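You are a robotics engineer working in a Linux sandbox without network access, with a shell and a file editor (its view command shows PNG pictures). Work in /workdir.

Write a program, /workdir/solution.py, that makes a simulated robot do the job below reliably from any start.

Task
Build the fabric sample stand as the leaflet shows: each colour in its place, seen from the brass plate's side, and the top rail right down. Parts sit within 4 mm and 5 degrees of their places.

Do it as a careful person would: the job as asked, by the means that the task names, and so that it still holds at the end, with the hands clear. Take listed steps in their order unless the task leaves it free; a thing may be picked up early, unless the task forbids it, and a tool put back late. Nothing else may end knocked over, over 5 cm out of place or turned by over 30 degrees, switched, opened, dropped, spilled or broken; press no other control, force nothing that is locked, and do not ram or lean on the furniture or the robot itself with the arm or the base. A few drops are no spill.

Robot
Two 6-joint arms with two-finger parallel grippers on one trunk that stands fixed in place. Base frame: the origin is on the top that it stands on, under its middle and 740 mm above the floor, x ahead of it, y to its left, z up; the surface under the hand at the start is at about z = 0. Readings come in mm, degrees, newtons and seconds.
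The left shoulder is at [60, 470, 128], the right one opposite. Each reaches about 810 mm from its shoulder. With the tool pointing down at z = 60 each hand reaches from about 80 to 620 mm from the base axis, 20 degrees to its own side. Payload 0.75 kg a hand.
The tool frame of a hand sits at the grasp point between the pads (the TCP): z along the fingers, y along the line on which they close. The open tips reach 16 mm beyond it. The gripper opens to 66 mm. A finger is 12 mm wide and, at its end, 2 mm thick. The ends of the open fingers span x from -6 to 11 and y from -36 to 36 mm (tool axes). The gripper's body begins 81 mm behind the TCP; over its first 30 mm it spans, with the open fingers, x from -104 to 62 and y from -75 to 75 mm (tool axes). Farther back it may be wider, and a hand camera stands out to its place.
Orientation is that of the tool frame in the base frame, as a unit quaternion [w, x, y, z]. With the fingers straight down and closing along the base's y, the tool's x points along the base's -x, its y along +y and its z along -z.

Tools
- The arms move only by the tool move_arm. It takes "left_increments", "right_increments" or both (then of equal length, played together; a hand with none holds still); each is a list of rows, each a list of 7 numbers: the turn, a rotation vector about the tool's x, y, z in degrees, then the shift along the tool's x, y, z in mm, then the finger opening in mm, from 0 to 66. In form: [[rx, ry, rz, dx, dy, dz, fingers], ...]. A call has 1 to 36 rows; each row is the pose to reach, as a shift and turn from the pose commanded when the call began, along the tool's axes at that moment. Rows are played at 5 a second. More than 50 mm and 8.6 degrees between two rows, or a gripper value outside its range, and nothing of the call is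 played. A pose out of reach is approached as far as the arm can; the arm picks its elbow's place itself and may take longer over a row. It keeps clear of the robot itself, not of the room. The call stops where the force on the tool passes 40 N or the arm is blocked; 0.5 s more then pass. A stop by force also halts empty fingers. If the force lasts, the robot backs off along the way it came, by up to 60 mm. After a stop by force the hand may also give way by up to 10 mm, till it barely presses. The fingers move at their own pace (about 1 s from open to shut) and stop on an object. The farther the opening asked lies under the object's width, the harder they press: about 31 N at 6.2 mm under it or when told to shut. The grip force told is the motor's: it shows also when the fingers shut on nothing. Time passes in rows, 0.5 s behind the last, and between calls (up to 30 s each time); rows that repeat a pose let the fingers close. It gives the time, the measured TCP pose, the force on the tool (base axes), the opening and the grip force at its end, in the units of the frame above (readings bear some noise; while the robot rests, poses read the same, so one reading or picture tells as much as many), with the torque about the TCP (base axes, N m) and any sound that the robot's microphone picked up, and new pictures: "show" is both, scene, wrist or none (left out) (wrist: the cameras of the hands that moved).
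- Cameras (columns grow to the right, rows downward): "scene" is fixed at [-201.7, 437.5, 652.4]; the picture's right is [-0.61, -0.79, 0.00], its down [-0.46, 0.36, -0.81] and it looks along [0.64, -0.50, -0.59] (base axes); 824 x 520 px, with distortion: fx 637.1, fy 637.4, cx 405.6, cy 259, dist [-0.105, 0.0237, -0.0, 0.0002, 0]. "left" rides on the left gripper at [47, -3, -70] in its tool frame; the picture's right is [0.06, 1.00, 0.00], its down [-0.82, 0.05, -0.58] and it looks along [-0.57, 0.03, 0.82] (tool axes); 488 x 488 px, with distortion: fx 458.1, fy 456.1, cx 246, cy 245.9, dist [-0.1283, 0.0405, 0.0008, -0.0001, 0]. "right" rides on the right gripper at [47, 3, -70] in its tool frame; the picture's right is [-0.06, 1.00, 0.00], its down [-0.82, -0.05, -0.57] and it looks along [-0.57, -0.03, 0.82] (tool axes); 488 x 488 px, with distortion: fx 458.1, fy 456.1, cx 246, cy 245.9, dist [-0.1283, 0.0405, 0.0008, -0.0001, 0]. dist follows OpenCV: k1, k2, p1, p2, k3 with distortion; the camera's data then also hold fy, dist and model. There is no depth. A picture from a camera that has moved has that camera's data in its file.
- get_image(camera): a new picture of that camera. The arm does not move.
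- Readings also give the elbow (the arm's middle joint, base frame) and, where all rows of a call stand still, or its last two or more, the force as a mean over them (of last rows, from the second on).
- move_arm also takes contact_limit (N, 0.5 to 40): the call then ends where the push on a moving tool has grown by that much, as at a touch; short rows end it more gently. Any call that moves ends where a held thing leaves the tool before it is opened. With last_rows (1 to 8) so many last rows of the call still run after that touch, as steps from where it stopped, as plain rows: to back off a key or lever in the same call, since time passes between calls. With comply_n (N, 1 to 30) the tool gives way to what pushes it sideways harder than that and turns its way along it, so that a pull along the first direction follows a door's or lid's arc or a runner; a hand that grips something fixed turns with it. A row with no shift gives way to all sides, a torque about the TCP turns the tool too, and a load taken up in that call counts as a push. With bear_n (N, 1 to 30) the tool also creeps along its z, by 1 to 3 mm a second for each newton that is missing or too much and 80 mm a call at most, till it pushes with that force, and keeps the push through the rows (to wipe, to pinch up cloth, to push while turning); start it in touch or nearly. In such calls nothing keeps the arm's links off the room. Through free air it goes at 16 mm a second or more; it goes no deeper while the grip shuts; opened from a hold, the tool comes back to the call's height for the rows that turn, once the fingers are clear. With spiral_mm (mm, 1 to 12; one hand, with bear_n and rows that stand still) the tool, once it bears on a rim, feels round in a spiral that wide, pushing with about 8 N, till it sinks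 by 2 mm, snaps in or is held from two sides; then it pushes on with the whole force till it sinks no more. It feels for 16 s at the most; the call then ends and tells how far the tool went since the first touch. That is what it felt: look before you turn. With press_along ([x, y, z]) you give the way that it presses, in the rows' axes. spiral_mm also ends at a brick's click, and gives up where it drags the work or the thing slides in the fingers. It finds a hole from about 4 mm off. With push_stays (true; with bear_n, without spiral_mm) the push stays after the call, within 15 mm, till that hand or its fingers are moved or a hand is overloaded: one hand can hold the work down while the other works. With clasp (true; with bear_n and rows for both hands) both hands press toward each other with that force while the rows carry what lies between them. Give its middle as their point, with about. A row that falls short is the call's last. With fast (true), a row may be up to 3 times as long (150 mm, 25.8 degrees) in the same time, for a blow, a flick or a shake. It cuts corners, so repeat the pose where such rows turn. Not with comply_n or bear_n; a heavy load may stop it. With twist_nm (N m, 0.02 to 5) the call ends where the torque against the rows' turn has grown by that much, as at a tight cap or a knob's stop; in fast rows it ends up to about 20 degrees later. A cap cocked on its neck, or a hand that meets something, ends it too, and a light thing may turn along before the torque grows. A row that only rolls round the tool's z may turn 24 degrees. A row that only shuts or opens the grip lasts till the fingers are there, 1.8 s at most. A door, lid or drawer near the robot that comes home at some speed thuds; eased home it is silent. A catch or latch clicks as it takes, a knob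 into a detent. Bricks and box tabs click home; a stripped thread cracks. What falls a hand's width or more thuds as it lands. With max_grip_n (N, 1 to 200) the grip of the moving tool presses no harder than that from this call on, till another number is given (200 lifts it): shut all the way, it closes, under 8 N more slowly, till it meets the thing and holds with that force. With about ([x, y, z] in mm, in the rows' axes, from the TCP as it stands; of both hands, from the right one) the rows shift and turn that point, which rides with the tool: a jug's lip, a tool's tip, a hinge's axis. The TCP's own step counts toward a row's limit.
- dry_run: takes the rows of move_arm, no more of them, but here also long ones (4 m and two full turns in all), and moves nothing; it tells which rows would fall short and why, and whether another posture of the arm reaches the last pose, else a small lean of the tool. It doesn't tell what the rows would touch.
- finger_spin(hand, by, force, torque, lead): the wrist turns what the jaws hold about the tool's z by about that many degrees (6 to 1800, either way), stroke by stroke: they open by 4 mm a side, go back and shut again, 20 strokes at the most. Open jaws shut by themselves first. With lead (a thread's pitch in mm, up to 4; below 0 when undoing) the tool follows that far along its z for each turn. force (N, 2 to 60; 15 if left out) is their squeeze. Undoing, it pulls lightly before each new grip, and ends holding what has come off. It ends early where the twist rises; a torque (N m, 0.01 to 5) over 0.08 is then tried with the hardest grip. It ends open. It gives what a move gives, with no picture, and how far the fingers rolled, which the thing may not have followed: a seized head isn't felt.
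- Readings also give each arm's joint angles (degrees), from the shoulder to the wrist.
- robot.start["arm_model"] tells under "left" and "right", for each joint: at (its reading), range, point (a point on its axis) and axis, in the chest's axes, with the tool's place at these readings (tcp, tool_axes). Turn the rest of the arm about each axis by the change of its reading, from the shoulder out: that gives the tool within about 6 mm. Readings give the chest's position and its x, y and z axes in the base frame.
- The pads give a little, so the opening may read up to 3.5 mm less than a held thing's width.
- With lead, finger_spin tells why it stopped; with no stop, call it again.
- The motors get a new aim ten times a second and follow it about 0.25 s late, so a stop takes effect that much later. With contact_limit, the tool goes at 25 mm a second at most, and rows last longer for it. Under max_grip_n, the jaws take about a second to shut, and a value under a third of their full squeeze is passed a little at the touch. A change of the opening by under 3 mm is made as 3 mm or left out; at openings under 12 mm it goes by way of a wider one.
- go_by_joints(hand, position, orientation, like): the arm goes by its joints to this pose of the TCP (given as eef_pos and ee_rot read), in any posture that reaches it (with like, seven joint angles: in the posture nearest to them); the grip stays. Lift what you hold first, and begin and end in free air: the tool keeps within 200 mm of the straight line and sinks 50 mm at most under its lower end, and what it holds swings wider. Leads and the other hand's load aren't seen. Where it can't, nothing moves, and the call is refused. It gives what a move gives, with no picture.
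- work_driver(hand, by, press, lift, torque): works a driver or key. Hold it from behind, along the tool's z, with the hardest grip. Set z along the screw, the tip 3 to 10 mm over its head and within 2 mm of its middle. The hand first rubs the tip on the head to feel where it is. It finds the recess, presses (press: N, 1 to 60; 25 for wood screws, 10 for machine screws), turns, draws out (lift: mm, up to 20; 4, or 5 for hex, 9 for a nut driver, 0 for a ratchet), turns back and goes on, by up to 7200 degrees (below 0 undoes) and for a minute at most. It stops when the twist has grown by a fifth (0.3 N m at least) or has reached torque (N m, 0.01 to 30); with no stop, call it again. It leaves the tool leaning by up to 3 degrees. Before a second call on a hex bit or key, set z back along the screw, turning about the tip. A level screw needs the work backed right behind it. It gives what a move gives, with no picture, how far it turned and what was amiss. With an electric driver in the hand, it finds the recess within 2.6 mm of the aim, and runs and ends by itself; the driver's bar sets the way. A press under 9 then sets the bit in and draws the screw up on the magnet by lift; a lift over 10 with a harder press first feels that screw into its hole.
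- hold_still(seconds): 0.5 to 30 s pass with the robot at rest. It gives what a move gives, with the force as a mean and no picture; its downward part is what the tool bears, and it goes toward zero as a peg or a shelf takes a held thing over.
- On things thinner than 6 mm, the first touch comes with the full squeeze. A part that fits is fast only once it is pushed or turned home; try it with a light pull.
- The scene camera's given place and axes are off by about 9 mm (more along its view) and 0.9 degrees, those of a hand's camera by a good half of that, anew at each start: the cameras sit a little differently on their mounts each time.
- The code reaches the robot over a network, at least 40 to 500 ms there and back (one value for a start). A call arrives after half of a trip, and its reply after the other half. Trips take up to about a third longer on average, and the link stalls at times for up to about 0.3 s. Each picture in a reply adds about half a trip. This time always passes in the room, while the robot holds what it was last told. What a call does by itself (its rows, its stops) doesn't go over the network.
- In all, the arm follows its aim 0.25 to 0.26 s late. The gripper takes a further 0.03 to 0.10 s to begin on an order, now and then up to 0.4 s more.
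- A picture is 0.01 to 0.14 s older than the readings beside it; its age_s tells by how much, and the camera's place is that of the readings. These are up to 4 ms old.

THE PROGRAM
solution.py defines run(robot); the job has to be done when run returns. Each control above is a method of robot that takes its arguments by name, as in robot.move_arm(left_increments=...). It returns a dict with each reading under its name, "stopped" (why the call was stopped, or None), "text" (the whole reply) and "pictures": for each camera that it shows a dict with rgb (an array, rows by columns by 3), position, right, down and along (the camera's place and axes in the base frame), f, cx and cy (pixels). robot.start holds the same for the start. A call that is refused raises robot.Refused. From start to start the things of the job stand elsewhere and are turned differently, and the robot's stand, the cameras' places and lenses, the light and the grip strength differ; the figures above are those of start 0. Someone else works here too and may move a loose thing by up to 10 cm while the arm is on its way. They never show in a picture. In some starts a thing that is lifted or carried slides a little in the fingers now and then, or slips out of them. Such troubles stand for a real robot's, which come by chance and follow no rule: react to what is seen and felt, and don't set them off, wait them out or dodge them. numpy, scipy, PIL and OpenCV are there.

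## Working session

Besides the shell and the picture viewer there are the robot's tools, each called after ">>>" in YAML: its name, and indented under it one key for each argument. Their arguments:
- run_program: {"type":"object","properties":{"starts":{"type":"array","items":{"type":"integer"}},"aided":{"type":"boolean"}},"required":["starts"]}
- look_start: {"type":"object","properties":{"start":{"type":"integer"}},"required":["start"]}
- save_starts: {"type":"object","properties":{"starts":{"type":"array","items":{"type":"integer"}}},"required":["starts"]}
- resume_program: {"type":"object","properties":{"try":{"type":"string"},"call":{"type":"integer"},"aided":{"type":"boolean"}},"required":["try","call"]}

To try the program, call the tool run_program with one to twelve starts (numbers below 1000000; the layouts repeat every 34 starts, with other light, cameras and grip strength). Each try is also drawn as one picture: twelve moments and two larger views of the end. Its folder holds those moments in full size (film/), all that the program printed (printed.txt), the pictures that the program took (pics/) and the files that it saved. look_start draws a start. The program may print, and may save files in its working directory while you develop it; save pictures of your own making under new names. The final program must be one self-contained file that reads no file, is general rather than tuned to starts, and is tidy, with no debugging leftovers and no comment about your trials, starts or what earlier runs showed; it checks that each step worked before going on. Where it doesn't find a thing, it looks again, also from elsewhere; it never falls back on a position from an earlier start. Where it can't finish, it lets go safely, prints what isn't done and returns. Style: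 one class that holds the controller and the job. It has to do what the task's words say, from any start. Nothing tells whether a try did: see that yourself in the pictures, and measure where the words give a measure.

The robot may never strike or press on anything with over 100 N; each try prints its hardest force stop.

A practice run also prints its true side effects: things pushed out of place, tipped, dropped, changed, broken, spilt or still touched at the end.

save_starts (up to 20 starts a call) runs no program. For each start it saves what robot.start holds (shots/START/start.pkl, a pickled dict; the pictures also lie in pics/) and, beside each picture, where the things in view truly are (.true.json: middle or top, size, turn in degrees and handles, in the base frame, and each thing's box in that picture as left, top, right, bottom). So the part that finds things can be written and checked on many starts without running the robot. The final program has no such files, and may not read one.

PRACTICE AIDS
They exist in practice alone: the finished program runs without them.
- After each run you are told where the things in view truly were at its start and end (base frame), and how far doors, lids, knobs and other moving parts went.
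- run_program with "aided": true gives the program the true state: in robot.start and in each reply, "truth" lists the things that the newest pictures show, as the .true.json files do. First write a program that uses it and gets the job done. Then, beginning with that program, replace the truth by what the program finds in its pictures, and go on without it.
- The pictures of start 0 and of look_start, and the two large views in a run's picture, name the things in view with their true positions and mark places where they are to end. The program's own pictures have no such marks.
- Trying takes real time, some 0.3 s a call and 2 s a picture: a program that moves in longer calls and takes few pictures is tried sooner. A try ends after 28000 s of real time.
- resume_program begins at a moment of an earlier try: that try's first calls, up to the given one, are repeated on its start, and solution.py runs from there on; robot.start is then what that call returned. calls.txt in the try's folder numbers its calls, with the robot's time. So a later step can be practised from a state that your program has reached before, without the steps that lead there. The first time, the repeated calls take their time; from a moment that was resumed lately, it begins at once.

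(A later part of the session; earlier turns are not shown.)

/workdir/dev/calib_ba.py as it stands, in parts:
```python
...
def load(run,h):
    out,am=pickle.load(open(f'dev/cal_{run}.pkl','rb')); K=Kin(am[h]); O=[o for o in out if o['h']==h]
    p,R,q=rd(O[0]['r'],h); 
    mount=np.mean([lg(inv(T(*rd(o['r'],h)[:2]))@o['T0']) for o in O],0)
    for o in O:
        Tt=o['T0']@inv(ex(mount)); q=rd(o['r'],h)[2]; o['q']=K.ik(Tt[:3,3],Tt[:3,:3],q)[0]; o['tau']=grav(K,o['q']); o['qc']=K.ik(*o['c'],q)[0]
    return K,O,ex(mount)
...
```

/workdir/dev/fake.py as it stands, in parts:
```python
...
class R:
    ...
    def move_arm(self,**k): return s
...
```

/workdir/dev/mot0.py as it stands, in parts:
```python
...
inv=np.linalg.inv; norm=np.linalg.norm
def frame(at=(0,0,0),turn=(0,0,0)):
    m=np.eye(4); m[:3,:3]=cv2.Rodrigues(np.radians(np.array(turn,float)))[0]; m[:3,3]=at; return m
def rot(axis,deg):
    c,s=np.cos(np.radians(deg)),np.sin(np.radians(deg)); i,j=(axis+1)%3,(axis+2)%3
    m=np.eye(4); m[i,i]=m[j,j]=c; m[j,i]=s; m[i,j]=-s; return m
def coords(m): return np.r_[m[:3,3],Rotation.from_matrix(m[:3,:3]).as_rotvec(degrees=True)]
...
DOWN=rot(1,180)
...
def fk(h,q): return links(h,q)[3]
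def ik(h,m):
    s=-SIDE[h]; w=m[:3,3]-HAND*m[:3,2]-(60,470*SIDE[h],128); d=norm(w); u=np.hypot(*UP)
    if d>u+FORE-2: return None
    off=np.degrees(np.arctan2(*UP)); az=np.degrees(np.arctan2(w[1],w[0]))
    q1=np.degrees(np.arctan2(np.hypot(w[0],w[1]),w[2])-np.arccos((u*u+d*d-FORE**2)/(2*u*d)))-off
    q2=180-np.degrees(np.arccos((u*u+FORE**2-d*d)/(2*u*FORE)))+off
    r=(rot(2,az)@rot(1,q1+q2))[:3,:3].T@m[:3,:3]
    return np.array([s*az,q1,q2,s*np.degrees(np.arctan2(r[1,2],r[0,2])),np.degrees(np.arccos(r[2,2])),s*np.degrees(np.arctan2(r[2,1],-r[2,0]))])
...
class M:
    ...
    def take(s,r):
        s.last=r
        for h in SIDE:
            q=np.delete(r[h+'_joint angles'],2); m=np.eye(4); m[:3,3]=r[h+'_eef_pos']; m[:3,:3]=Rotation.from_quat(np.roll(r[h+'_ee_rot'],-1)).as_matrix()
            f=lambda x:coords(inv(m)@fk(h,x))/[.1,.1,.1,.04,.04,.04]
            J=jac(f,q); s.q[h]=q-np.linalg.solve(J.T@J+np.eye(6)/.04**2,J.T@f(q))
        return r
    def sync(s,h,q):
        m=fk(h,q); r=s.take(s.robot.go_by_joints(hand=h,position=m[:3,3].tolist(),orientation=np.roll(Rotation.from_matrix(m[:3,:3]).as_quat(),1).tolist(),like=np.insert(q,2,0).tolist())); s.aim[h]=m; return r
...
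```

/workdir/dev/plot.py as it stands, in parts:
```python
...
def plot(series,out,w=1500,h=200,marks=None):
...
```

View /workdir/start0/pics/000_scene.png

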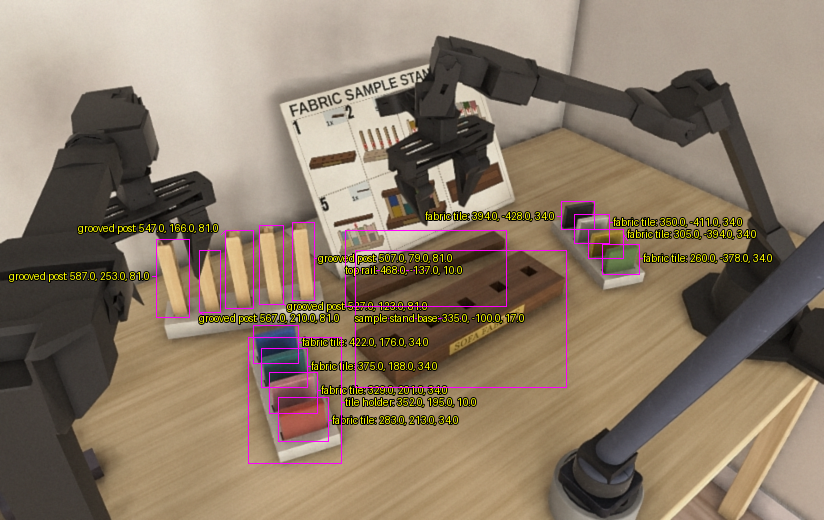

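```bash
cd /workdir; cat dev/vis0.py dev/calib_fit.py dev/calib_ba.py dev/lib0.py; ls runs/004_start0/pics; cat shots/0/*/000_scene.true.json 2>/dev/null | head -c 3000; ls shots/0 shots/0/*
```

```text
import numpy as np, cv2
from scipy.spatial.transform import Rotation as Rot
def T(p=(0,0,0),R=np.eye(3)):
    M=np.eye(4); M[:3,:3]=R; M[:3,3]=p; return M
def ex(v): return T(v[:3],Rot.from_rotvec(v[3:6],degrees=True).as_matrix())
def lg(M): return np.r_[M[:3,3],Rot.from_matrix(M[:3,:3]).as_rotvec(degrees=True)]
def ap(M,X): return X@M[:3,:3].T+M[:3,3]
inv=np.linalg.inv
class View:
    def __init__(s,p):
        s.p=p; s.rgb=p['rgb']; s.h,s.w=s.rgb.shape[:2]
        s.T=T(p['position'],Rot.from_matrix(np.array([p['right'],p['down'],p['along']]).T).as_matrix())
        s.im=cv2.GaussianBlur(s.rgb.astype(np.float32),(0,0),0.6)
        l=np.log(s.im+20); s.f=np.stack([l.mean(-1),3*(l[...,0]-l[...,1]),2*(l[...,1]-l[...,2])],-1)
        s.mask=np.ones((s.h,s.w),bool)
    def proj(s,X):
        p=s.p; k1,k2,p1,p2,_=p['dist']; z=np.maximum(X[...,2],1); x=X[...,0]/z; y=X[...,1]/z; r=np.minimum(x*x+y*y,1.5); g=1+k1*r+k2*r*r
        return np.stack([p['f']*(x*g+2*p1*x*y+p2*(r+2*x*x))+p['cx'],p['fy']*(y*g+p1*(r+2*y*y)+2*p2*x*y)+p['cy']],-1)
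    def inside(s,u,m=3):
        ok=(u[:,0]>m)&(u[:,1]>m)&(u[:,0]<s.w-1-m)&(u[:,1]<s.h-1-m)
        i=np.clip(u.round().astype(int),0,[s.w-1,s.h-1]); return ok&s.mask[i[:,1],i[:,0]]
    def profile(s,u,n,R,step=0.5):
        o=np.arange(-R-3,R+3+1e-6,step); t=n[:,::-1]*[1,-1]; P=0
        for a in(-3,-1.5,0,1.5,3):
            g=(u[:,None]+a*t[:,None]+o[None,:,None]*n[:,None]).astype(np.float32)
            P=P+cv2.remap(s.f,g[...,0],g[...,1],cv2.INTER_LINEAR,borderMode=cv2.BORDER_REPLICATE)/5
        D=(P[:,8:-4]-P[:,4:-8])-(P[:,12:]-P[:,:-12])/3
        return o[6:-6],D
import sys; sys.path.insert(0,'dev')
from vis0 import *; from logsheet import grid
import pickle
def base_edges(g,eye):
    # g: pitch, hole x, hole y, length, width ; frame: x depth, y along
    E=[]
    def rect(cx,cy,a,b,z,pol,w):
        c=np.array([[cx+a,cy+b,z],[cx-a,cy+b,z],[cx-a,cy-b,z],[cx+a,cy-b,z]]); nn=np.array([[0,1,0],[-1,0,0],[0,-1,0],[1,0,0]])
        for i in range(4): E.append((c[i],c[(i+1)%4],nn[i],pol,w))
    for k in range(-2,3): rect(0,k*g[0],g[1]/2,g[2]/2,34,1,0)
    rect(0,0,g[4]/2,g[3]/2,34,1,1); rect(0,0,g[4]/2,g[3]/2,0,1,2)
    X=[];D=[];N=[]
    for a,b,n,pol,w in E:
        front=(eye-a)@n>0 if w==0 else eye@n>(50 if abs(n[0]) else 170)
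        if w==1 and front: continue
        if w==2 and not front: continue
        m=4 if w==0 else int(np.linalg.norm(b-a)/8) if 0 else (4 if w==0 else (36 if abs(n[0]) else 12))
        for t in (np.arange(m)+1)/(m+1): X.append(a+(b-a)*t); D.append((b-a)/np.linalg.norm(b-a)); N.append(n)
    return np.array(X),np.array(D),np.array(N,float)
def normals(v,M,X,D,N):
    u=v.proj(ap(M,X)); t=v.proj(ap(M,X+0.1*D))-u; t/=np.linalg.norm(t,axis=1)[:,None]; n=t[:,::-1]*[1,-1]
    n*=np.sign(((v.proj(ap(M,X+0.1*N))-u)*n).sum(1))[:,None]; return u,n
def fit(v,B,g):
    M=inv(v.T)@B; eye=inv(M)[:3,3]; X,D,N=base_edges(g,eye)
    L=np.log(cv2.GaussianBlur(v.im[...,0],(0,0),2.5)+15); gx=cv2.Sobel(L,-1,1,0)/8; gy=cv2.Sobel(L,-1,0,1)/8
    G=[np.pad(np.tanh(np.maximum(0,gx*np.cos(a)+gy*np.sin(a))/0.05)*v.mask,400) for a in np.arange(16)*np.pi/8]
    best=(-1,)
    for roll in(-6,-4,-2,0,2,4,6):
      for dz in(-14,0,14):
        M1=ex(np.array([0,0,dz,0,0,roll]))@M; u,n=normals(v,M1,X,D,N); S=0
        for (a,b),k in zip(u.round().astype(int),(np.arctan2(n[:,1],n[:,0])/(np.pi/8)).round().astype(int)%16):
            if -200<a<700 and -200<b<700: S=S+G[k][b+400-70:b+400+71:2,a+400-70:a+400+71:2]
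        i,j=np.unravel_index(S.argmax(),S.shape)
        if S.max()>best[0]: best=(S.max(),M1,2*j-70,2*i-70)
    M=ex(np.array([0,0,0,-np.degrees(best[3]/470),np.degrees(best[2]/470),0]))@best[1]
    for R in(12,8,5,3,2,2):
        X,D,N=base_edges(g,eye); u,n=normals(v,M,X,D,N); ok=v.inside(u)
        o,Dv=v.profile(u,n,R); S=np.where((np.arange(len(u))<80)[:,None],Dv[...,0],-Dv[...,1]); k=np.clip((S*np.exp(-o**2/(2*R*R))).argmax(1),1,len(o)-2); i=np.arange(len(k))
        for _ in range(2): k=np.clip(k+np.stack([S[i,k-1],S[i,k],S[i,k+1]]).argmax(0)-1,1,len(o)-2)
        a,b,c=S[i,k-1],S[i,k],S[i,k+1]; d=o[k]+0.5*np.clip(0.5*(a-c)/np.minimum(a-2*b+c,-1e-6),-1,1); ok&=b>0.025
        tgt=u+d[:,None]*n
        for it in range(5):
            f=lambda x:((v.proj(ap(ex(x)@M,X))-tgt)*n).sum(1)
            r=f(np.zeros(6)); J=np.stack([(f(e*1e-2)-r)/1e-2 for e in np.eye(6)],1); w=ok/(1+(r/(R/4))**2)**2
            H=J.T@(w[:,None]*J)+np.diag([.001]*3+[.01]*3); M=ex(-np.linalg.solve(H,J.T@(w*r)))@M
    good=ok&(abs(r)<1.5)
    return M,eye,tgt,n,good,r
if __name__=='__main__':
  g=np.array([66.5,22.8,20.8,340,100.])
  for run,pos in(('006_start0',[335,-100,0]),('006_start3',[285,0,0])):
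    L=pickle.load(open(f'runs/{run}/log.pkl','rb')); out=[]; ims=[]
    for h in('left','right'):
        P=[(r,c) for tag,r,c in L if tag=='cal_'+h]
        mx=np.percentile([r['pictures'][h]['rgb'][...,0].astype(float)-r['pictures'][h]['rgb'][...,2] for r,c in P],80,axis=0)
        mask=cv2.erode((cv2.GaussianBlur(mx,(0,0),2)>25).astype(np.uint8),np.ones((9,9)))>0
        for r,c in P:
            v=View(r['pictures'][h]); v.mask=mask; B=T(pos)
            M,eye,tgt,n,good,res=fit(v,B,g); Tc=B@inv(M)
            out.append(dict(h=h,r={k:x for k,x in r.items() if k!='pictures'},c=c[h],p={k:x for k,x in v.p.items() if k!='rgb'},T0=v.T,Tc=Tc,B=B,eye=eye,tgt=tgt,n=n,good=good))
            im=v.rgb[:,:,::-1].copy()
            for u,k in zip(tgt,good): cv2.circle(im,tuple(int(x) for x in u),2,(0,255,0) if k else (0,0,255),-1)
            ims.append(im)
            if 0: print(h,good.sum(),res[good].std().round(2),(Tc[:3,3]-v.T[:3,3]).round(1),lg(Tc@inv(v.T))[3:].round(1),lg(inv(v.T)@Tc)[3:].round(1))
    pickle.dump((out,L[0][1]['arm_model']),open(f'dev/cal_{run}.pkl','wb')); grid(ims,f'dev/{run}.png',10,160)
import sys; sys.path.insert(0,'dev')
from vis0 import *; from calib_fit import base_edges; from kin import *
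import pickle
from scipy.optimize import least_squares
np.set_printoptions(suppress=True,linewidth=200)
class V:
    proj=View.proj
    def __init__(s,p): s.p=p
def grav(K,q):
    p,R,J,A,P=K.fk(q,True)
    ms=[(0.8,(P[1]+P[2])/2+0.2*(P[2]-P[1]),1),(0.35,P[2]+0.35*(P[4]-P[2]),2),(0.4,P[2]+0.8*(P[4]-P[2]),3),(0.15,P[4]+0.3*(p-P[4]),4),(0.7,P[4]+0.45*(p-P[4])-R[:,0]*15,5)]
    return np.array([sum(A[j]@np.cross(c-P[j],[0,0,-9.81e-3*m]) for m,c,k in ms if k>=j) for j in range(6)])
def load(run,h):
    out,am=pickle.load(open(f'dev/cal_{run}.pkl','rb')); K=Kin(am[h]); O=[o for o in out if o['h']==h]
    p,R,q=rd(O[0]['r'],h); 
    mount=np.mean([lg(inv(T(*rd(o['r'],h)[:2]))@o['T0']) for o in O],0)
    for o in O:
        Tt=o['T0']@inv(ex(mount)); q=rd(o['r'],h)[2]; o['q']=K.ik(Tt[:3,3],Tt[:3,:3],q)[0]; o['tau']=grav(K,o['q']); o['qc']=K.ik(*o['c'],q)[0]
    return K,O,ex(mount)
g0=np.array([68,22.8,20.8,340,100.,0])
def res(o,M,g):
    X,D,N=base_edges(g,o['eye']); X[:80,0]+=g[5]
    return (((V(o['p']).proj(ap(M,X))-o['tgt'])*o['n']).sum(1))[o['good']]
if __name__=='__main__':
  for run in('006_start0','006_start3'):
    for h in('left','right'):
        K,O,mount=load(run,h)
        for o in O:
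            M=inv(o['Tc'])@o['B']; s=least_squares(lambda x:res(o,ex(x)@M,g0),np.zeros(6),loss='cauchy',f_scale=0.4); o['M']=ex(s.x)@M; o['L']=np.linalg.cholesky(s.jac.T@s.jac+1e-6*np.eye(6)).T/np.sqrt(len(s.fun))
        def cam(o,x):
            dq=x[:6]+x[6:12]*o['tau']+x[24:30]*np.tanh(o['tau']/0.05)+x[30:36]*np.tanh((o['q']-o['qc'])/0.3)
            return ex(x[18:24])@T(*K.fk(o['q']+dq))@mount@ex(x[12:18])
        def F(x): return np.array([o['L']@lg(inv(cam(o,x))@o['B']@inv(o['M'])) for o in O])
        for name,sig in(('off+mount',[3]*6+[0]*6+[5]*3+[1]*3+[0]*18),('+flex',[3]*6+[2]*6+[5]*3+[1]*3+[0]*18),('+play',[3]*6+[2]*6+[5]*3+[1]*3+[0]*6+[1]*6+[0]*6),('+fric',[3]*6+[2]*6+[5]*3+[1]*3+[0]*6+[1]*12),('+base',[3]*6+[2]*6+[5]*3+[1]*3+[5]*3+[1]*3+[1]*12)):
            sig=np.array(sig,float); m=sig>0
            def full(y): x=np.zeros(36); x[m]=y*sig[m]; return x
            s=least_squares(lambda y:np.r_[F(full(y)).ravel(),0.3*y],np.zeros(m.sum()),loss='soft_l1',f_scale=0.7); x=full(s.x); e=np.linalg.norm(F(x),axis=1)
            print(run,h,name,'med px %.2f 80%% %.2f'%(np.median(e),np.percentile(e,80)))
            if name in('+flex','+fric'): print('    ',*[x[i:i+6].round(2) for i in range(0,36,6) if m[i]])
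import numpy as np, pickle, time
from scipy.spatial.transform import Rotation as Rot
DOWN=np.diag([-1.,1,-1])
def Rz(d): return Rot.from_euler('z',d,degrees=True).as_matrix()
def Ry(d): return Rot.from_euler('y',d,degrees=True).as_matrix()
def Rx(d): return Rot.from_euler('x',d,degrees=True).as_matrix()
class B:
    def __init__(s,robot):
        s.r=robot; s.last=robot.start; s.log=[]; s.cmd={}; s.grip={}
        for h in('left','right'):
            s.cmd[h]=s.pose(h); s.grip[h]=66.
        s.rec('start',robot.start)
    def rec(s,tag,r):
        s.last=r; s.log.append((tag,dict(r),{h:(p.copy(),R.copy()) for h,(p,R) in s.cmd.items()}))
    def save(s): pickle.dump(s.log,open('log.pkl','wb'))
    def pose(s,h):
        q=s.last[h+'_ee_rot']
        return np.array(s.last[h+'_eef_pos'],float),Rot.from_quat([q[1],q[2],q[3],q[0]]).as_matrix()
    def move(s,h,p=None,R=None,g=None,step=40,hold=1,tag='',**kw):
        p0,R0=s.cmd[h]
        p=p0 if p is None else np.array(p,float); R=R0 if R is None else R
        g=s.grip[h] if g is None else g
        rv=Rot.from_matrix(R0.T@R).as_rotvec(degrees=True); d=R0.T@(p-p0)
        n=int(max(1,np.ceil(np.linalg.norm(d)/step),np.ceil(np.linalg.norm(rv)/8)))
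        rows=[[*(rv*min(1,(i+1)/n)),*(d*min(1,(i+1)/n)),g] for i in range(n+hold)]
        rows=[[float(x) for x in r] for r in rows]
        r=s.r.move_arm(**{h+'_increments':rows},**kw)
        s.cmd[h]=(p,R); s.grip[h]=g
        s.rec(tag,r)
        pm,Rm=s.pose(h)
        print(tag,h,'t',r['t'],'cmd',p.round(1),'err',(pm-p).round(1),Rot.from_matrix(Rm@R.T).as_rotvec(degrees=True).round(1),'F',r[h+'_ft_force'],'g',r[h+'_opening'],r['stopped'])
        return r
000_left.json
000_left.png
000_right.json
000_right.png
000_scene.json
000_scene.png
001_right.json
001_right.png
002_right.json
002_right.png
003_right.json
003_right.png
004_right.json
004_right.png
006_right.json
006_right.png
007_right.json
007_right.png
008_right.json
008_right.png
009_right.json
009_right.png
011_right.json
011_right.png
012_left.json
012_left.png
013_left.json
013_left.png
014_left.json
014_left.png
016_left.json
016_left.png
016_scene.json
016_scene.png
{"time_s": 0.0, "things": [{"name": "grooved post", "centre": [587.0, 253.0, 81.0], "size": [20.0, 22.0, 146.0], "yaw": -115.0, "tilt": 0, "foot_top_z": [8.0, 154.0], "box": [156, 239, 189, 317]}, {"name": "grooved post", "centre": [567.0, 210.0, 81.0], "size": [20.0, 22.0, 146.0], "yaw": -115.0, "tilt": 0, "foot_top_z": [8.0, 154.0], "box": [199, 250, 220, 312]}, {"name": "grooved post", "centre": [547.0, 166.0, 81.0], "size": [20.0, 22.0, 146.0], "yaw": -115.0, "tilt": 0, "foot_top_z": [8.0, 154.0], "box": [225, 230, 253, 308]}, {"name": "grooved post", "centre": [527.0, 123.0, 81.0], "size": [20.0, 22.0, 146.0], "yaw": -115.0, "tilt": 0, "foot_top_z": [8.0, 154.0], "box": [259, 225, 283, 304]}, {"name": "grooved post", "centre": [507.0, 79.0, 81.0], "size": [20.0, 22.0, 146.0], "yaw": -115.0, "tilt": 0, "foot_top_z": [8.0, 154.0], "box":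 [292, 222, 314, 300]}, {"name": "fabric tile", "centre": [305.0, -394.0, 34.0], "size": [57.0, 12.0, 57.0], "yaw": -111.0, "tilt": 0, "foot_top_z": [6.0, 63.0], "box": [588, 229, 623, 258]}, {"name": "fabric tile", "centre": [375.0, 188.0, 34.0], "size": [57.0, 12.0, 57.0], "yaw": -105.0, "tilt": 0, "foot_top_z": [6.0, 63.0], "box": [261, 348, 307, 387]}, {"name": "fabric tile", "centre": [283.0, 213.0, 34.0], "size": [57.0, 12.0, 57.0], "yaw": -105.0, "tilt": 0, "foot_top_z": [6.0, 63.0], "box": [278, 397, 328, 441]}, {"name": "fabric tile", "centre": [394.0, -428.0, 34.0], "size": [57.0, 12.0, 57.0], "yaw": -111.0, "tilt": 0, "foot_top_z": [6.0, 63.0], "box": [561, 201, 594, 229]}, {"name": "fabric tile", "centre": [422.0, 176.0, 34.0], "size": [57.0, 12.0, 57.0], "yaw": -105.0, "tilt": 0, "foot_top_z": [6.0, 63.0], "box": [253, 325, 298, 363]}, {"name": "fabric tile", "centre": [350.0, -411.0, 34.0], "size": [57.0, 12.0, 57.0], "yaw": -111.0, "tilt": 0, "foot_top_z": [6.0, 63.0], "box": [574, 214, 609, 243]}, {"name": "fabric tile", "centre": [260.0, -378.0, 34.0], "size": [57.0, 12.0, 57.0], "yaw": -111.0, "tilt": 0, "foot_top_z": [6.0, 63.0], "box": [602, 244, 639, 274]}, {"name": "fabric tile", "centre": [329.0, 201.0, 34.0], "size": [57.0, 12.0, 57.0], "yaw": -105.0, "tilt": 0, "foot_top_z": [6.0, 63.0], "box": [269, 372, 317, 413]}, {"name": "top rail", "centre": [468.0, -137.0, 10.0], "size": [306.0, 34.0, 20.0], "yaw": 85.0, "tilt": 0, "foot_top_z": [0.0, 20.0], "box": [345, 230, 506, 306]}, {"name": "sample stand base", "centre": [335.0, -100.0, 17.0], "size": [340.0, 100.0, 34.0], "yaw": -90.0, "tilt": 0, "foot_top_z": [0.0, 34.0], "box": [355, 250, 566, 387]}, {"name": "tile holder", "centre": [352.0, 195.0, 10.0], "size": [78.0, 190.0, 20.0], "yaw": -105.0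, "tilt": 0, "foot_top_z": [0.0, 20.0], "box": [248, 337, 341, 463]}]}shots/0/start.pkl

shots/0:
pics
start.pkl

shots/0/pics:
000_left.json
000_left.png
000_left.true.json
000_right.json
000_right.png
000_right.true.json
000_scene.json
000_scene.png
000_scene.true.json
```

View /workdir/start0/pics/000_right.png

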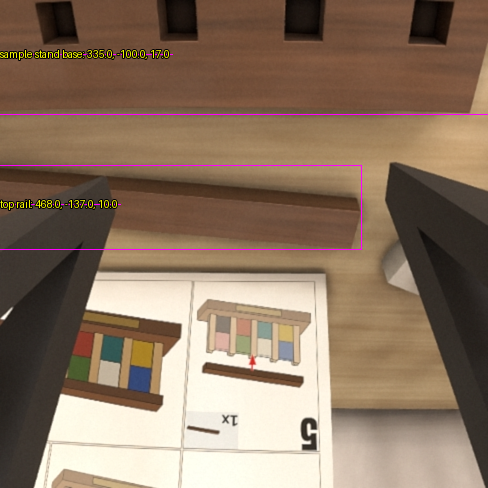

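```bash
cd /workdir; python3 dev/sheet.py dev/a.png 4 400 runs/004_start0/pics/001_right.png runs/004_start0/pics/002_right.png runs/004_start0/pics/003_right.png runs/004_start0/pics/004_right.png runs/004_start0/pics/006_right.png runs/004_start0/pics/007_right.png runs/004_start0/pics/008_right.png runs/004_start0/pics/011_right.png runs/004_start0/pics/012_left.png runs/004_start0/pics/013_left.png runs/004_start0/pics/014_left.png runs/004_start0/pics/016_left.png; cat dev/sheet.py dev/logsheet.py dev/plot.py
```

```text
import sys, cv2, numpy as np, glob, os
def sheet(files,out,cols=3,rot=True,size=488):
    ims=[]
    for f in files:
        im=cv2.imread(f)
        if rot and 'scene' not in f: im=im[::-1,::-1].copy()
        if 'scene' in f:
            im=cv2.resize(im,(size,int(size*520/824))); im=np.vstack([im,np.zeros((size-im.shape[0],size,3),np.uint8)])
        else: im=cv2.resize(im,(size,size),interpolation=cv2.INTER_AREA if size<im.shape[0] else cv2.INTER_CUBIC)
        cv2.putText(im,os.path.basename(f)[:-4],(5,18),0,0.55,(0,0,255),2); ims.append(im)
    while len(ims)%cols: ims.append(ims[0]*0)
    cv2.imwrite(out,np.vstack([np.hstack(ims[i:i+cols]) for i in range(0,len(ims),cols)]))
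if __name__=='__main__':
    sheet(sys.argv[4:],sys.argv[1],int(sys.argv[2]),size=int(sys.argv[3]))
import pickle,sys,cv2,numpy as np
def grid(ims,out,cols,size):
    ims=[cv2.resize(i,(size,size),interpolation=cv2.INTER_AREA if size<i.shape[0] else cv2.INTER_CUBIC) for i in ims]
    while len(ims)%cols: ims.append(ims[0]*0)
    cv2.imwrite(out,np.vstack([np.hstack(ims[i:i+cols]) for i in range(0,len(ims),cols)]))
if __name__=='__main__':
    L=pickle.load(open(sys.argv[1],'rb')); ims=[]
    for i,(tag,r,c) in enumerate(L[1:]):
        for k,p in r.get('pictures',{}).items():
            im=p['rgb'][:,:,::-1].copy(); cv2.putText(im,f'{i+1} {tag}',(5,30),0,1,(0,0,255),2); ims.append(im)
    grid(ims,'dev/a.png',int(sys.argv[2]),int(sys.argv[3]))
import numpy as np, cv2
def plot(series,out,w=1500,h=200,marks=None):
    ims=[]
    for name,ys in series:
        im=np.full((h,w,3),255,np.uint8); lo=min(np.nanmin(y) for y in ys); hi=max(np.nanmax(y) for y in ys)+1e-9
        f=lambda v:int(h-10-(v-lo)/(hi-lo)*(h-20))
        if lo<0<hi: cv2.line(im,(0,f(0)),(w,f(0)),(200,200,200))
        for y,c in zip(ys,[(255,0,0),(0,0,255),(0,150,0),(0,0,0),(200,0,200),(0,150,200)]):
            pts=[(int(40+i*(w-50)/max(1,len(y)-1)),f(v)) for i,v in enumerate(y) if np.isfinite(v)]
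            cv2.polylines(im,[np.array(pts)],False,c,1,cv2.LINE_AA)
            for p in pts: cv2.circle(im,p,2,c,-1)
        cv2.putText(im,f'{name} [{lo:.2f},{hi:.2f}]',(3,14),0,0.5,(0,0,0)); im[-1]=0; ims.append(im)
    cv2.imwrite(out,np.vstack(ims))
```

View /workdir/dev/a.png

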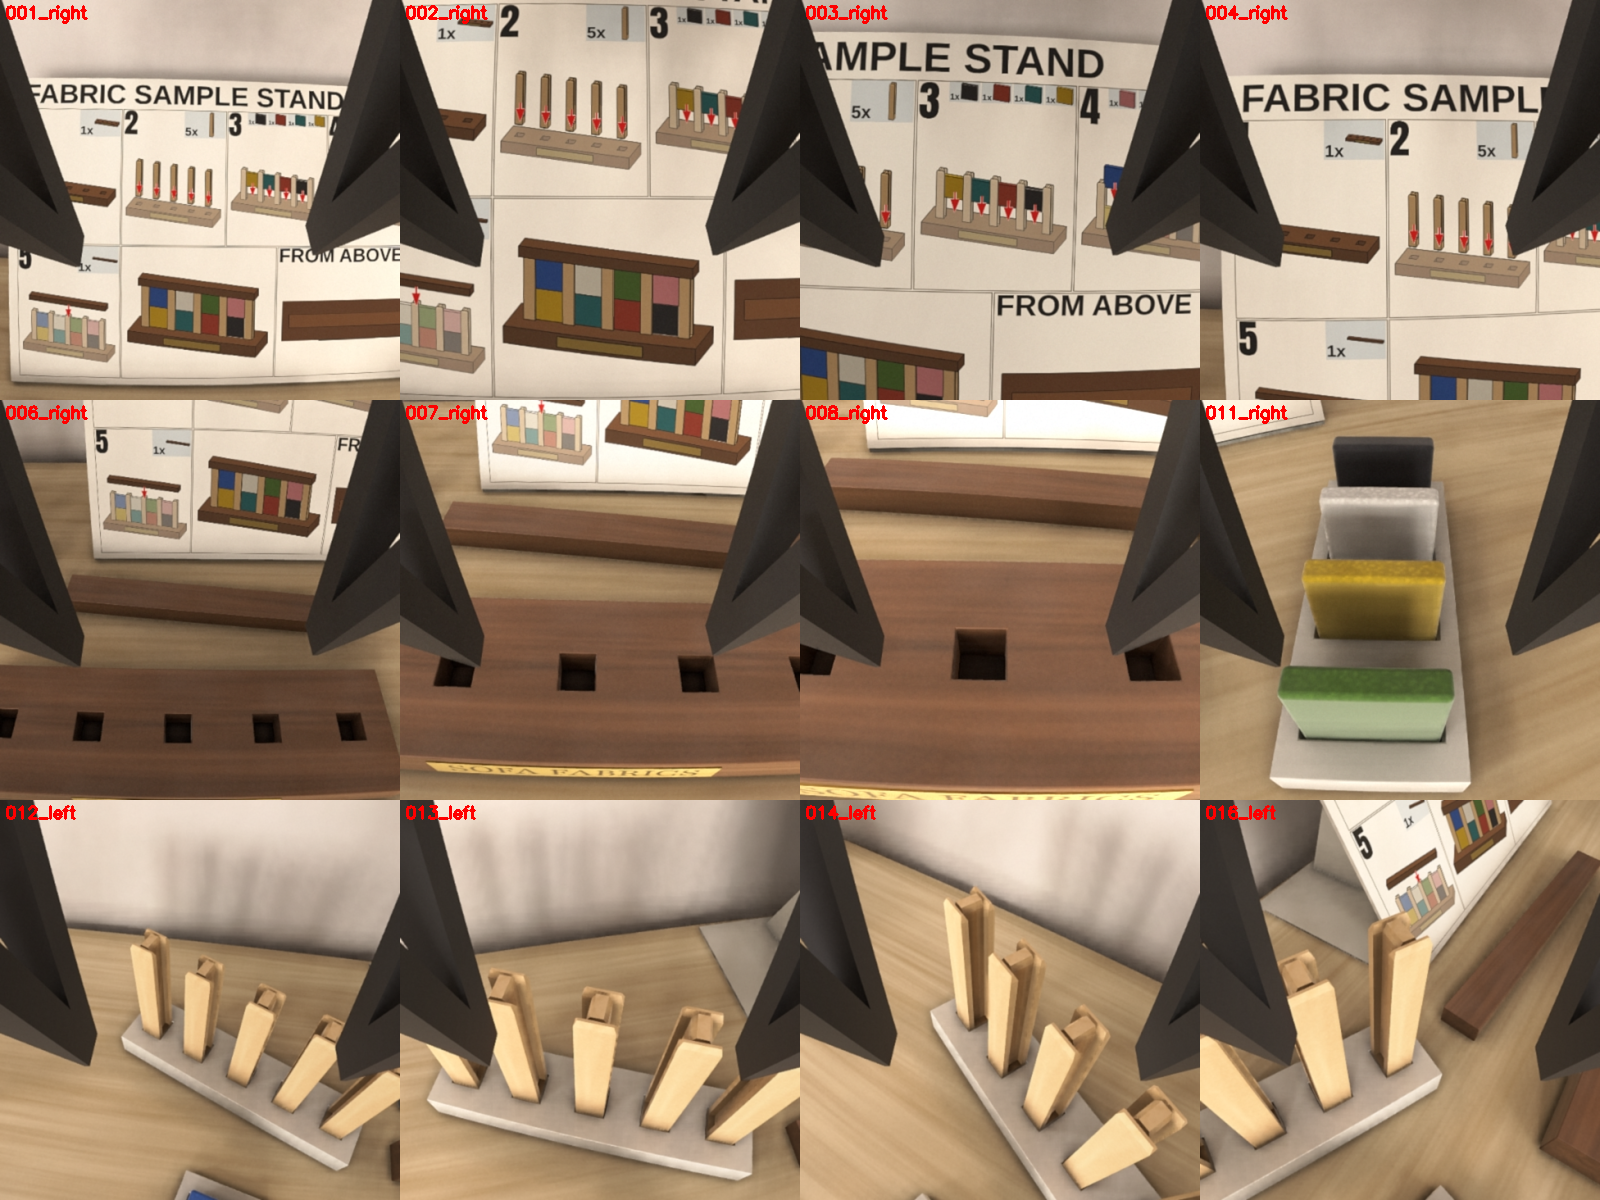

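```bash
cd /workdir; python3 - <<'E'
import pickle,numpy as np
np.set_printoptions(suppress=True,linewidth=200,precision=2)
s=pickle.load(open('shots/0/start.pkl','rb'))
print([k for k in s]); print(s['arm_model']['left']); print({k:(v if k!='rgb' else v.shape) for k,v in s['pictures']['left'].items()})
for i in range(0,34,3):
    s=pickle.load(open(f'shots/{i}/start.pkl','rb'))
    am=s['arm_model']['left']
    print(i,s['chest position'],[j['point'] for j in am['joints']][:2] if 'joints' in am else '', s['pictures']['left']['f'],s['pictures']['right']['f'])
L=pickle.load(open('runs/009_start3/log.pkl','rb'))
for l in L[:40]:
    print(l['h'][0],l['n'],'move',(l['goal']-l['q0']).round(2),'aim-q',(l['aim']-l['q']).round(2),'err',(l['goal']-l['q']).round(2))
E
```

```text
['stopped', 'text', 't', 'left_eef_pos', 'left_ee_rot', 'left_ft_force', 'left_ft_torque', 'left_opening', 'left_grip_force', 'left_joint angles', 'left_elbow', 'right_eef_pos', 'right_ee_rot', 'right_ft_force', 'right_ft_torque', 'right_opening', 'right_grip_force', 'right_joint angles', 'right_elbow', 'chest position', 'chest axes', 'pictures', 'arm_model']
{'at': [25.73, 5.49, 0.0, 84.18, 0.06, 91.09, 25.63], 'range': [[-175.0, 175.0], [-104.0, 70.0], [0.0, 0.0], [2.0, 178.0], [-175.0, 175.0], [-105.0, 126.0], [-175.0, 175.0]], 'point': [[60.0, 470.0, -48.0], [60.0, 470.0, 0.0], [60.0, 470.0, 0.0], [139.3, 431.8, 293.0], [319.4, 345.0, 294.1], [409.5, 301.6, 294.7], [408.2, 302.1, 190.0]], 'axis': [[0.0, 0.0, -1.0], [0.4341, 0.9009, 0.0], [0.0, 0.0, 0.0], [0.4341, 0.9009, 0.0], [-0.9009, 0.4341, -0.0058], [0.4341, 0.9009, -0.001], [0.0124, -0.0049, 0.9999]], 'slides': [False, False, False, False, False, False, False], 'tcp': [407.1, 302.6, 95.0], 'tool_axes': [[-0.9999, 0.0009, 0.0116], [0.0009, 1.0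, 0.0049], [-0.0116, 0.0049, -0.9999]]}
{'position': array([360.6, 299.6, 293.8]), 'right': array([-0.06,  1.  ,  0.  ]), 'down': array([0.82, 0.05, 0.57]), 'along': array([ 0.57,  0.04, -0.82]), 'f': 458.1, 'cx': 246.0, 'cy': 245.9, 'fy': 456.1, 'dist': array([-0.13,  0.04,  0.  , -0.  ,  0.  ]), 'model': 'radial', 'age_s': 0.032, 'rgb': (488, 488, 3)}
0 [0.1, 0.1, 128.0]  458.1 458.1
3 [0.2, 0.0, 127.9]  458.1 458.1
6 [0.0, -0.1, 128.0]  458.1 458.1
9 [0.1, 0.1, 128.1]  458.1 458.1
12 [0.1, 0.1, 127.9]  458.1 458.1
15 [-0.0, 0.1, 128.1]  458.1 458.1
18 [-0.0, -0.1, 128.0]  458.1 458.1
21 [-0.1, 0.1, 128.0]  458.1 458.1
24 [0.1, -0.1, 128.1]  458.1 458.1
27 [0.1, 0.1, 127.8]  458.1 458.1
30 [-0.0, -0.1, 128.0]  458.1 458.1
33 [0.1, 0.0, 128.0]  458.1 458.1
l 17 move [ 40.16  30.72 -19.29  20.5  -40.77 -54.71] aim-q [ 0.07 -0.16 -0.77  0.62 -0.32 -0.42] err [-0.08 -1.16 -0.32  0.47 -0.12 -0.3 ]
l 3 move [-0.08 -0.92  5.08  1.63 -5.38 -2.63] aim-q [-0.23 -2.43  0.61  0.78 -0.82 -0.6 ] err [-0.05 -0.91  0.3   0.28 -0.53 -0.25]
l 1 move [-0.05 -0.91  0.3   0.28 -0.53 -0.25] aim-q [-0.1  -2.58  0.3   0.4  -0.67 -0.13] err [ 0.12 -0.37 -0.23 -0.32  0.01  0.41]
l 1 move [ 0.12 -0.37 -0.23 -0.32  0.01  0.41] aim-q [-0.03 -2.28 -0.69  0.35 -0.13 -0.27] err [-0.16  0.2  -0.03  0.31  0.55 -0.32]
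l 5 move [-0.16  0.32  0.95  0.57 -0.48 -0.81] aim-q [-0.12 -0.13 -0.41  0.2   0.22 -0.06] err [ 0.08  0.22 -0.75 -0.42  0.48  0.31]
l 5 move [ 0.08 -0.13 -7.14 -1.85  6.77  3.13] aim-q [ 0.1  -0.35 -0.96 -0.11  0.19  0.47] err [ 0.05 -0.16  0.06 -0.2  -0.18  0.52]
l 14 move [-39.54 -42.54  34.03  11.86  25.35 -32.05] aim-q [-0.27 -0.77 -0.2   0.57  0.3   0.02] err [-0.16  1.46 -0.    0.36  0.06 -0.07]
l 29 move [ 46.    38.46 -23.84 -55.05 -13.06 137.83] aim-q [ 0.12 -0.3  -0.59 -0.31 -0.25  0.25] err [ 0.1  -0.77  0.39 -0.41 -0.29 -0.05]
l 4 move [ 0.1  -0.08  5.24 -1.1  -5.38  2.24] aim-q [ 0.1  -1.5  -0.02 -0.55 -0.17  0.5 ] err [ 0.01 -0.02 -0.   -0.34  0.01  0.23]
l 1 move [ 0.01 -0.02 -0.   -0.34  0.01  0.23] aim-q [-0.01 -1.48 -0.05 -0.18 -0.13 -0.05] err [-0.1   0.01 -0.03  0.29  0.04 -0.49]
l 1 move [-0.1   0.01 -0.03  0.29  0.04 -0.49] aim-q [-0.24 -1.51 -0.57  0.16 -0.01 -0.31] err [-0.02 -0.01  0.12 -0.11 -0.17 -0.21]
l 4 move [-0.02  0.19  1.01 -0.28 -1.18  0.26] aim-q [-0.09 -0.16  0.01 -0.43 -0.09  0.01] err [ 0.15 -0.03 -0.03 -0.13  0.16  0.02]
l 5 move [ 0.15 -0.93 -5.77  0.72  6.25 -2.74] aim-q [ 0.21 -1.96 -1.07 -0.17  0.39 -0.08] err [ 0.13 -0.44 -0.46 -0.29  0.29  0.17]
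l 10 move [-17.24 -29.98  14.83   4.89   7.6  -21.45] aim-q [-0.35 -1.57  0.57  0.26 -0.21 -0.55] err [-0.28  0.27  0.77  0.35 -0.53 -0.43]
l 21 move [ -0.16  22.27  -6.66  46.83 -22.35 -98.64] aim-q [-0.08 -0.04 -0.72  0.14 -0.34 -0.03] err [ 0.2   0.18 -0.11 -0.03 -0.11  0.41]
l 4 move [ 0.2   0.89  4.81  1.7  -5.01 -2.86] aim-q [-0.    0.1  -0.28  0.47 -0.03 -0.11] err [-0.14  0.18 -0.61  0.32  0.28  0.02]
l 1 move [-0.14  0.18 -0.61  0.32  0.28  0.02] aim-q [-0.22 -0.13 -0.87  0.63  0.01 -0.06] err [-0.02 -0.18  0.1   0.24  0.01  0.06]
l 1 move [-0.02 -0.18  0.1   0.24  0.01  0.06] aim-q [-0.13 -1.76 -0.07  0.5   0.02  0.09] err [ 0.09 -0.2   0.02 -0.07  0.01  0.01]
l 3 move [ 0.09  0.01  0.93  0.33 -0.95 -0.68] aim-q [ 0.06 -1.66  0.15  0.64 -0.34 -0.51] err [-0.    0.06  0.22  0.11 -0.24 -0.39]
l 5 move [-0.   -0.87 -5.61 -2.01  5.62  3.58] aim-q [-0.01 -1.7  -0.87  0.29 -0.01 -0.39] err [-0.08  0.01 -0.09  0.4   0.09 -0.3 ]
l 10 move [-35.38 -15.38   5.73   7.88  27.35 -25.89] aim-q [-0.21 -1.23 -0.06  0.65  0.38 -0.33] err [-0.07  0.47 -0.11 -0.14  0.41  0.22]
l 32 move [ 58.96  21.52 -11.31 -60.3  -10.31 152.  ] aim-q [ 0.17 -0.03 -0.95 -0.53  0.04  0.3 ] err [ 0.13 -0.07 -0.05 -0.65  0.1   0.52]
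l 4 move [ 0.13  0.68  4.76 -1.28 -4.97  2.89] aim-q [ 0.08 -0.21  0.42 -0.64 -0.48  0.84] err [-0.05 -0.2   0.47 -0.28 -0.5   0.66]
l 1 move [-0.05 -0.2   0.47 -0.28 -0.5   0.66] aim-q [-0.04 -1.65  0.18 -0.33 -0.35  0.22] err [ 0.12 -0.18 -0.12  0.25  0.01 -0.45]
l 1 move [ 0.12 -0.18 -0.12  0.25  0.01 -0.45] aim-q [ 0.26 -1.76 -0.71 -0.29 -0.05  0.29] err [ 0.11 -0.16  0.07 -0.66  0.3   0.35]
l 3 move [ 0.11  0.05  0.95 -0.82 -0.7   0.83] aim-q [ 0.15 -0.29  0.22 -0.49 -0.28  0.42] err [-0.09  0.02 -0.03  0.2  -0.15 -0.07]
l 5 move [-0.09 -0.94 -5.72  0.98  5.91 -2.92] aim-q [-0.16 -2.11 -0.65  0.03  0.05 -0.32] err [-0.1  -0.39  0.09  0.06 -0.12 -0.5 ]
l 10 move [-12.25 -34.65  17.83   3.16  10.55 -18.15] aim-q [-0.11 -0.99  0.18 -0.11 -0.34 -0.2 ] err [ 0.03  1.02 -0.09 -0.12 -0.42  0.  ]
l 23 move [  -8.36   28.04  -10.57   48.16  -29.39 -105.45] aim-q [-0.27 -0.03 -0.8   0.51 -0.11 -0.21] err [-0.15 -0.01 -0.09  0.59  0.37 -0.02]
l 4 move [-0.15  0.73  4.81  2.38 -4.61 -3.24] aim-q [-0.23 -0.12  0.11  0.74 -0.34 -0.53] err [-0.   -0.09 -0.05  0.38 -0.14 -0.32]
l 1 move [-0.   -0.09 -0.05  0.38 -0.14 -0.32] aim-q [-0.12 -1.39 -0.55  0.44 -0.41 -0.28] err [ 0.11 -0.09  0.25 -0.2  -0.1   0.17]
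l 1 move [ 0.11 -0.09  0.25 -0.2  -0.1   0.17] aim-q [ 0.24 -1.43 -0.11 -0.2  -0.23  0.4 ] err [ 0.12 -0.07 -0.35  0.02  0.16  0.26]
l 2 move [ 0.12  0.14  0.57  0.43 -0.82 -0.43] aim-q [ 0.05 -0.12  0.25  0.32 -0.5  -0.31] err [-0.15  0.05  0.28 -0.18 -0.23 -0.11]
l 5 move [-0.15 -0.9  -5.54 -2.38  5.73  3.8 ] aim-q [ 0.09 -2.04 -0.6  -0.19 -0.2   0.38] err [ 0.25 -0.65  0.04  0.1   0.01  0.1 ]
l 10 move [-37.11 -19.48   8.4    8.72  28.85 -27.31] aim-q [-0.61 -0.99 -0.09  0.71  0.56 -0.55] err [-0.64  0.89 -0.3   0.3   0.76 -0.32]
l 31 move [ 58.38  41.36 -36.26 -59.43  -3.87 148.8 ] aim-q [ 0.14 -0.43 -0.58 -0.13 -0.    0.08] err [ 0.22 -0.41  0.17 -0.06  0.09 -0.14]
l 4 move [ 0.22 -0.23  5.62 -0.44 -5.07  2.17] aim-q [ 0.18 -1.53  0.13 -0.24 -0.45  0.11] err [ 0.1  -0.14  0.07 -0.12 -0.42  0.  ]
l 1 move [ 0.1  -0.14  0.07 -0.12 -0.42  0.  ] aim-q [ 0.21 -1.67  0.01 -0.29 -0.22  0.13] err [ 0.05 -0.17 -0.1  -0.08  0.13  0.01]
l 1 move [ 0.05 -0.17 -0.1  -0.08  0.13  0.01] aim-q [ 0.23 -1.78 -0.65 -0.4   0.12  0.12] err [ 0.03 -0.16 -0.01 -0.13 -0.16 -0.01]
l 3 move [ 0.03 -0.05  0.97 -0.23 -1.15  0.45] aim-q [ 0.11 -1.69  0.01 -0.28 -0.31  0.32] err [-0.11  0.05 -0.02  0.09  0.01  0.2 ]
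```

```bash
cd /workdir; cp dev/mot0.py solution.py; cat >> solution.py <<'E'
def run(robot):
    s=M(robot); rng=np.random.default_rng(0); L=[]
    for h in SIDE: s.sync(h,ik(h,frame((300,400*SIDE[h],300))@DOWN))
    for h in SIDE:
        sd=SIDE[h]
        for p,R in(((335,sd*20,175),rot(1,-22)@DOWN),((310,sd*60,205),rot(0,-sd*30)@rot(2,-90*sd)@DOWN)):
            q0=ik(h,frame(p)@R); s.sync(h,q0); a=q0.copy()
            for k in range(30):
                a=a+rng.normal(0,1,6)*np.array([.25,.7,.4,.3,.3,.3])*(rng.random(6)<.7)-0.2*(a-q0)
                m=fk(h,a); row=[*np.roll(coords(inv(s.aim[h])@m),3).tolist(),66.]
                r=s.take(robot.move_arm(**{h+'_increments':[row]})); s.aim[h]=m; L.append((h,0,r['t'],a.copy(),s.q[h].copy()))
                if k%2:
                  for j in range(2):
                    r=s.take(robot.hold_still(seconds=0.5+j)); L.append((h,1+j,r['t'],a.copy(),s.q[h].copy()))
        s.sync(h,ik(h,frame((300,400*SIDE[h],300))@DOWN))
    pickle.dump(L,open('log.pkl','wb'))
E
```

```text
(no output)
```

>>> run_program:
  starts: [3]
  aided: true

```text
start 3: the program ran to its end; ended at 340 s after 248 calls; force stops 0; side effects: none; picture: runs/010_start3/film.png
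truly, at the start (base frame, mm): grooved post middle [477.0, 391.0, 81.0], turned -96.0 degrees; grooved post middle [472.0, 344.0, 81.0], turned -96.0 degrees; grooved post middle [468.0, 296.0, 81.0], turned -96.0 degrees; grooved post middle [463.0, 248.0, 81.0], turned -96.0 degrees; grooved post middle [458.0, 200.0, 81.0], turned -96.0 degrees; fabric tile middle [259.0, -265.0, 34.0], turned -123.0 degrees; fabric tile middle [284.0, 239.0, 34.0], turned -95.0 degrees; fabric tile middle [188.0, 248.0, 34.0], turned -95.0 degrees; fabric tile middle [340.0, -317.0, 34.0], turned -123.0 degrees; fabric tile middle [332.0, 235.0, 34.0], turned -95.0 degrees; fabric tile middle [299.0, -291.0, 34.0], turned -123.0 degrees; fabric tile middle [219.0, -239.0, 34.0], turned -123.0 degrees; fabric tile middle [236.0, 243.0, 34.0], turned -95.0 degrees; top rail middle [424.0, -185.0, 10.0], turned -93.0 degrees; tile holder middle [279.0, -278.0, 10.0], turned -123.0 degrees; post holder middle [468.0, 296.0, 14.0], turned -96.0 degrees
truly, at the end (base frame, mm): grooved post middle [477.0, 391.0, 81.0], turned -96.0 degrees; grooved post middle [472.0, 344.0, 81.0], turned -96.0 degrees; grooved post middle [468.0, 296.0, 81.0], turned -96.0 degrees; grooved post middle [463.0, 248.0, 81.0], turned -96.0 degrees; grooved post middle [458.0, 200.0, 81.0], turned -96.0 degrees; fabric tile middle [259.0, -265.0, 34.0], turned -123.0 degrees; fabric tile middle [284.0, 239.0, 34.0], turned -95.0 degrees; fabric tile middle [188.0, 248.0, 34.0], turned -95.0 degrees; fabric tile middle [340.0, -317.0, 34.0], turned -123.0 degrees; fabric tile middle [332.0, 235.0, 34.0], turned -95.0 degrees; fabric tile middle [299.0, -291.0, 34.0], turned -123.0 degrees; fabric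 tile middle [219.0, -239.0, 34.0], turned -123.0 degrees; fabric tile middle [236.0, 243.0, 34.0], turned -95.0 degrees; top rail middle [424.0, -185.0, 10.0], turned -93.0 degrees; tile holder middle [279.0, -278.0, 10.0], turned -123.0 degrees; tile holder middle [260.0, 241.0, 10.0], turned -95.0 degrees
```

```bash
cd /workdir; python3 - <<'E'
import pickle,numpy as np,sys
sys.path.insert(0,'dev'); from plot import plot
L=pickle.load(open('runs/010_start3/log.pkl','rb'))
L=L[:120]
A=np.array([l[3] for l in L]); Q=np.array([l[4] for l in L])
for a,b in((0,60),(60,120)):
    m=A[a:b].mean(0); A[a:b]-=m; Q[a:b]-=m
plot([(f'j{j}',[A[:,j],Q[:,j]]) for j in range(6)],'dev/a.png',h=170)
E
```

```text
(no output)
```

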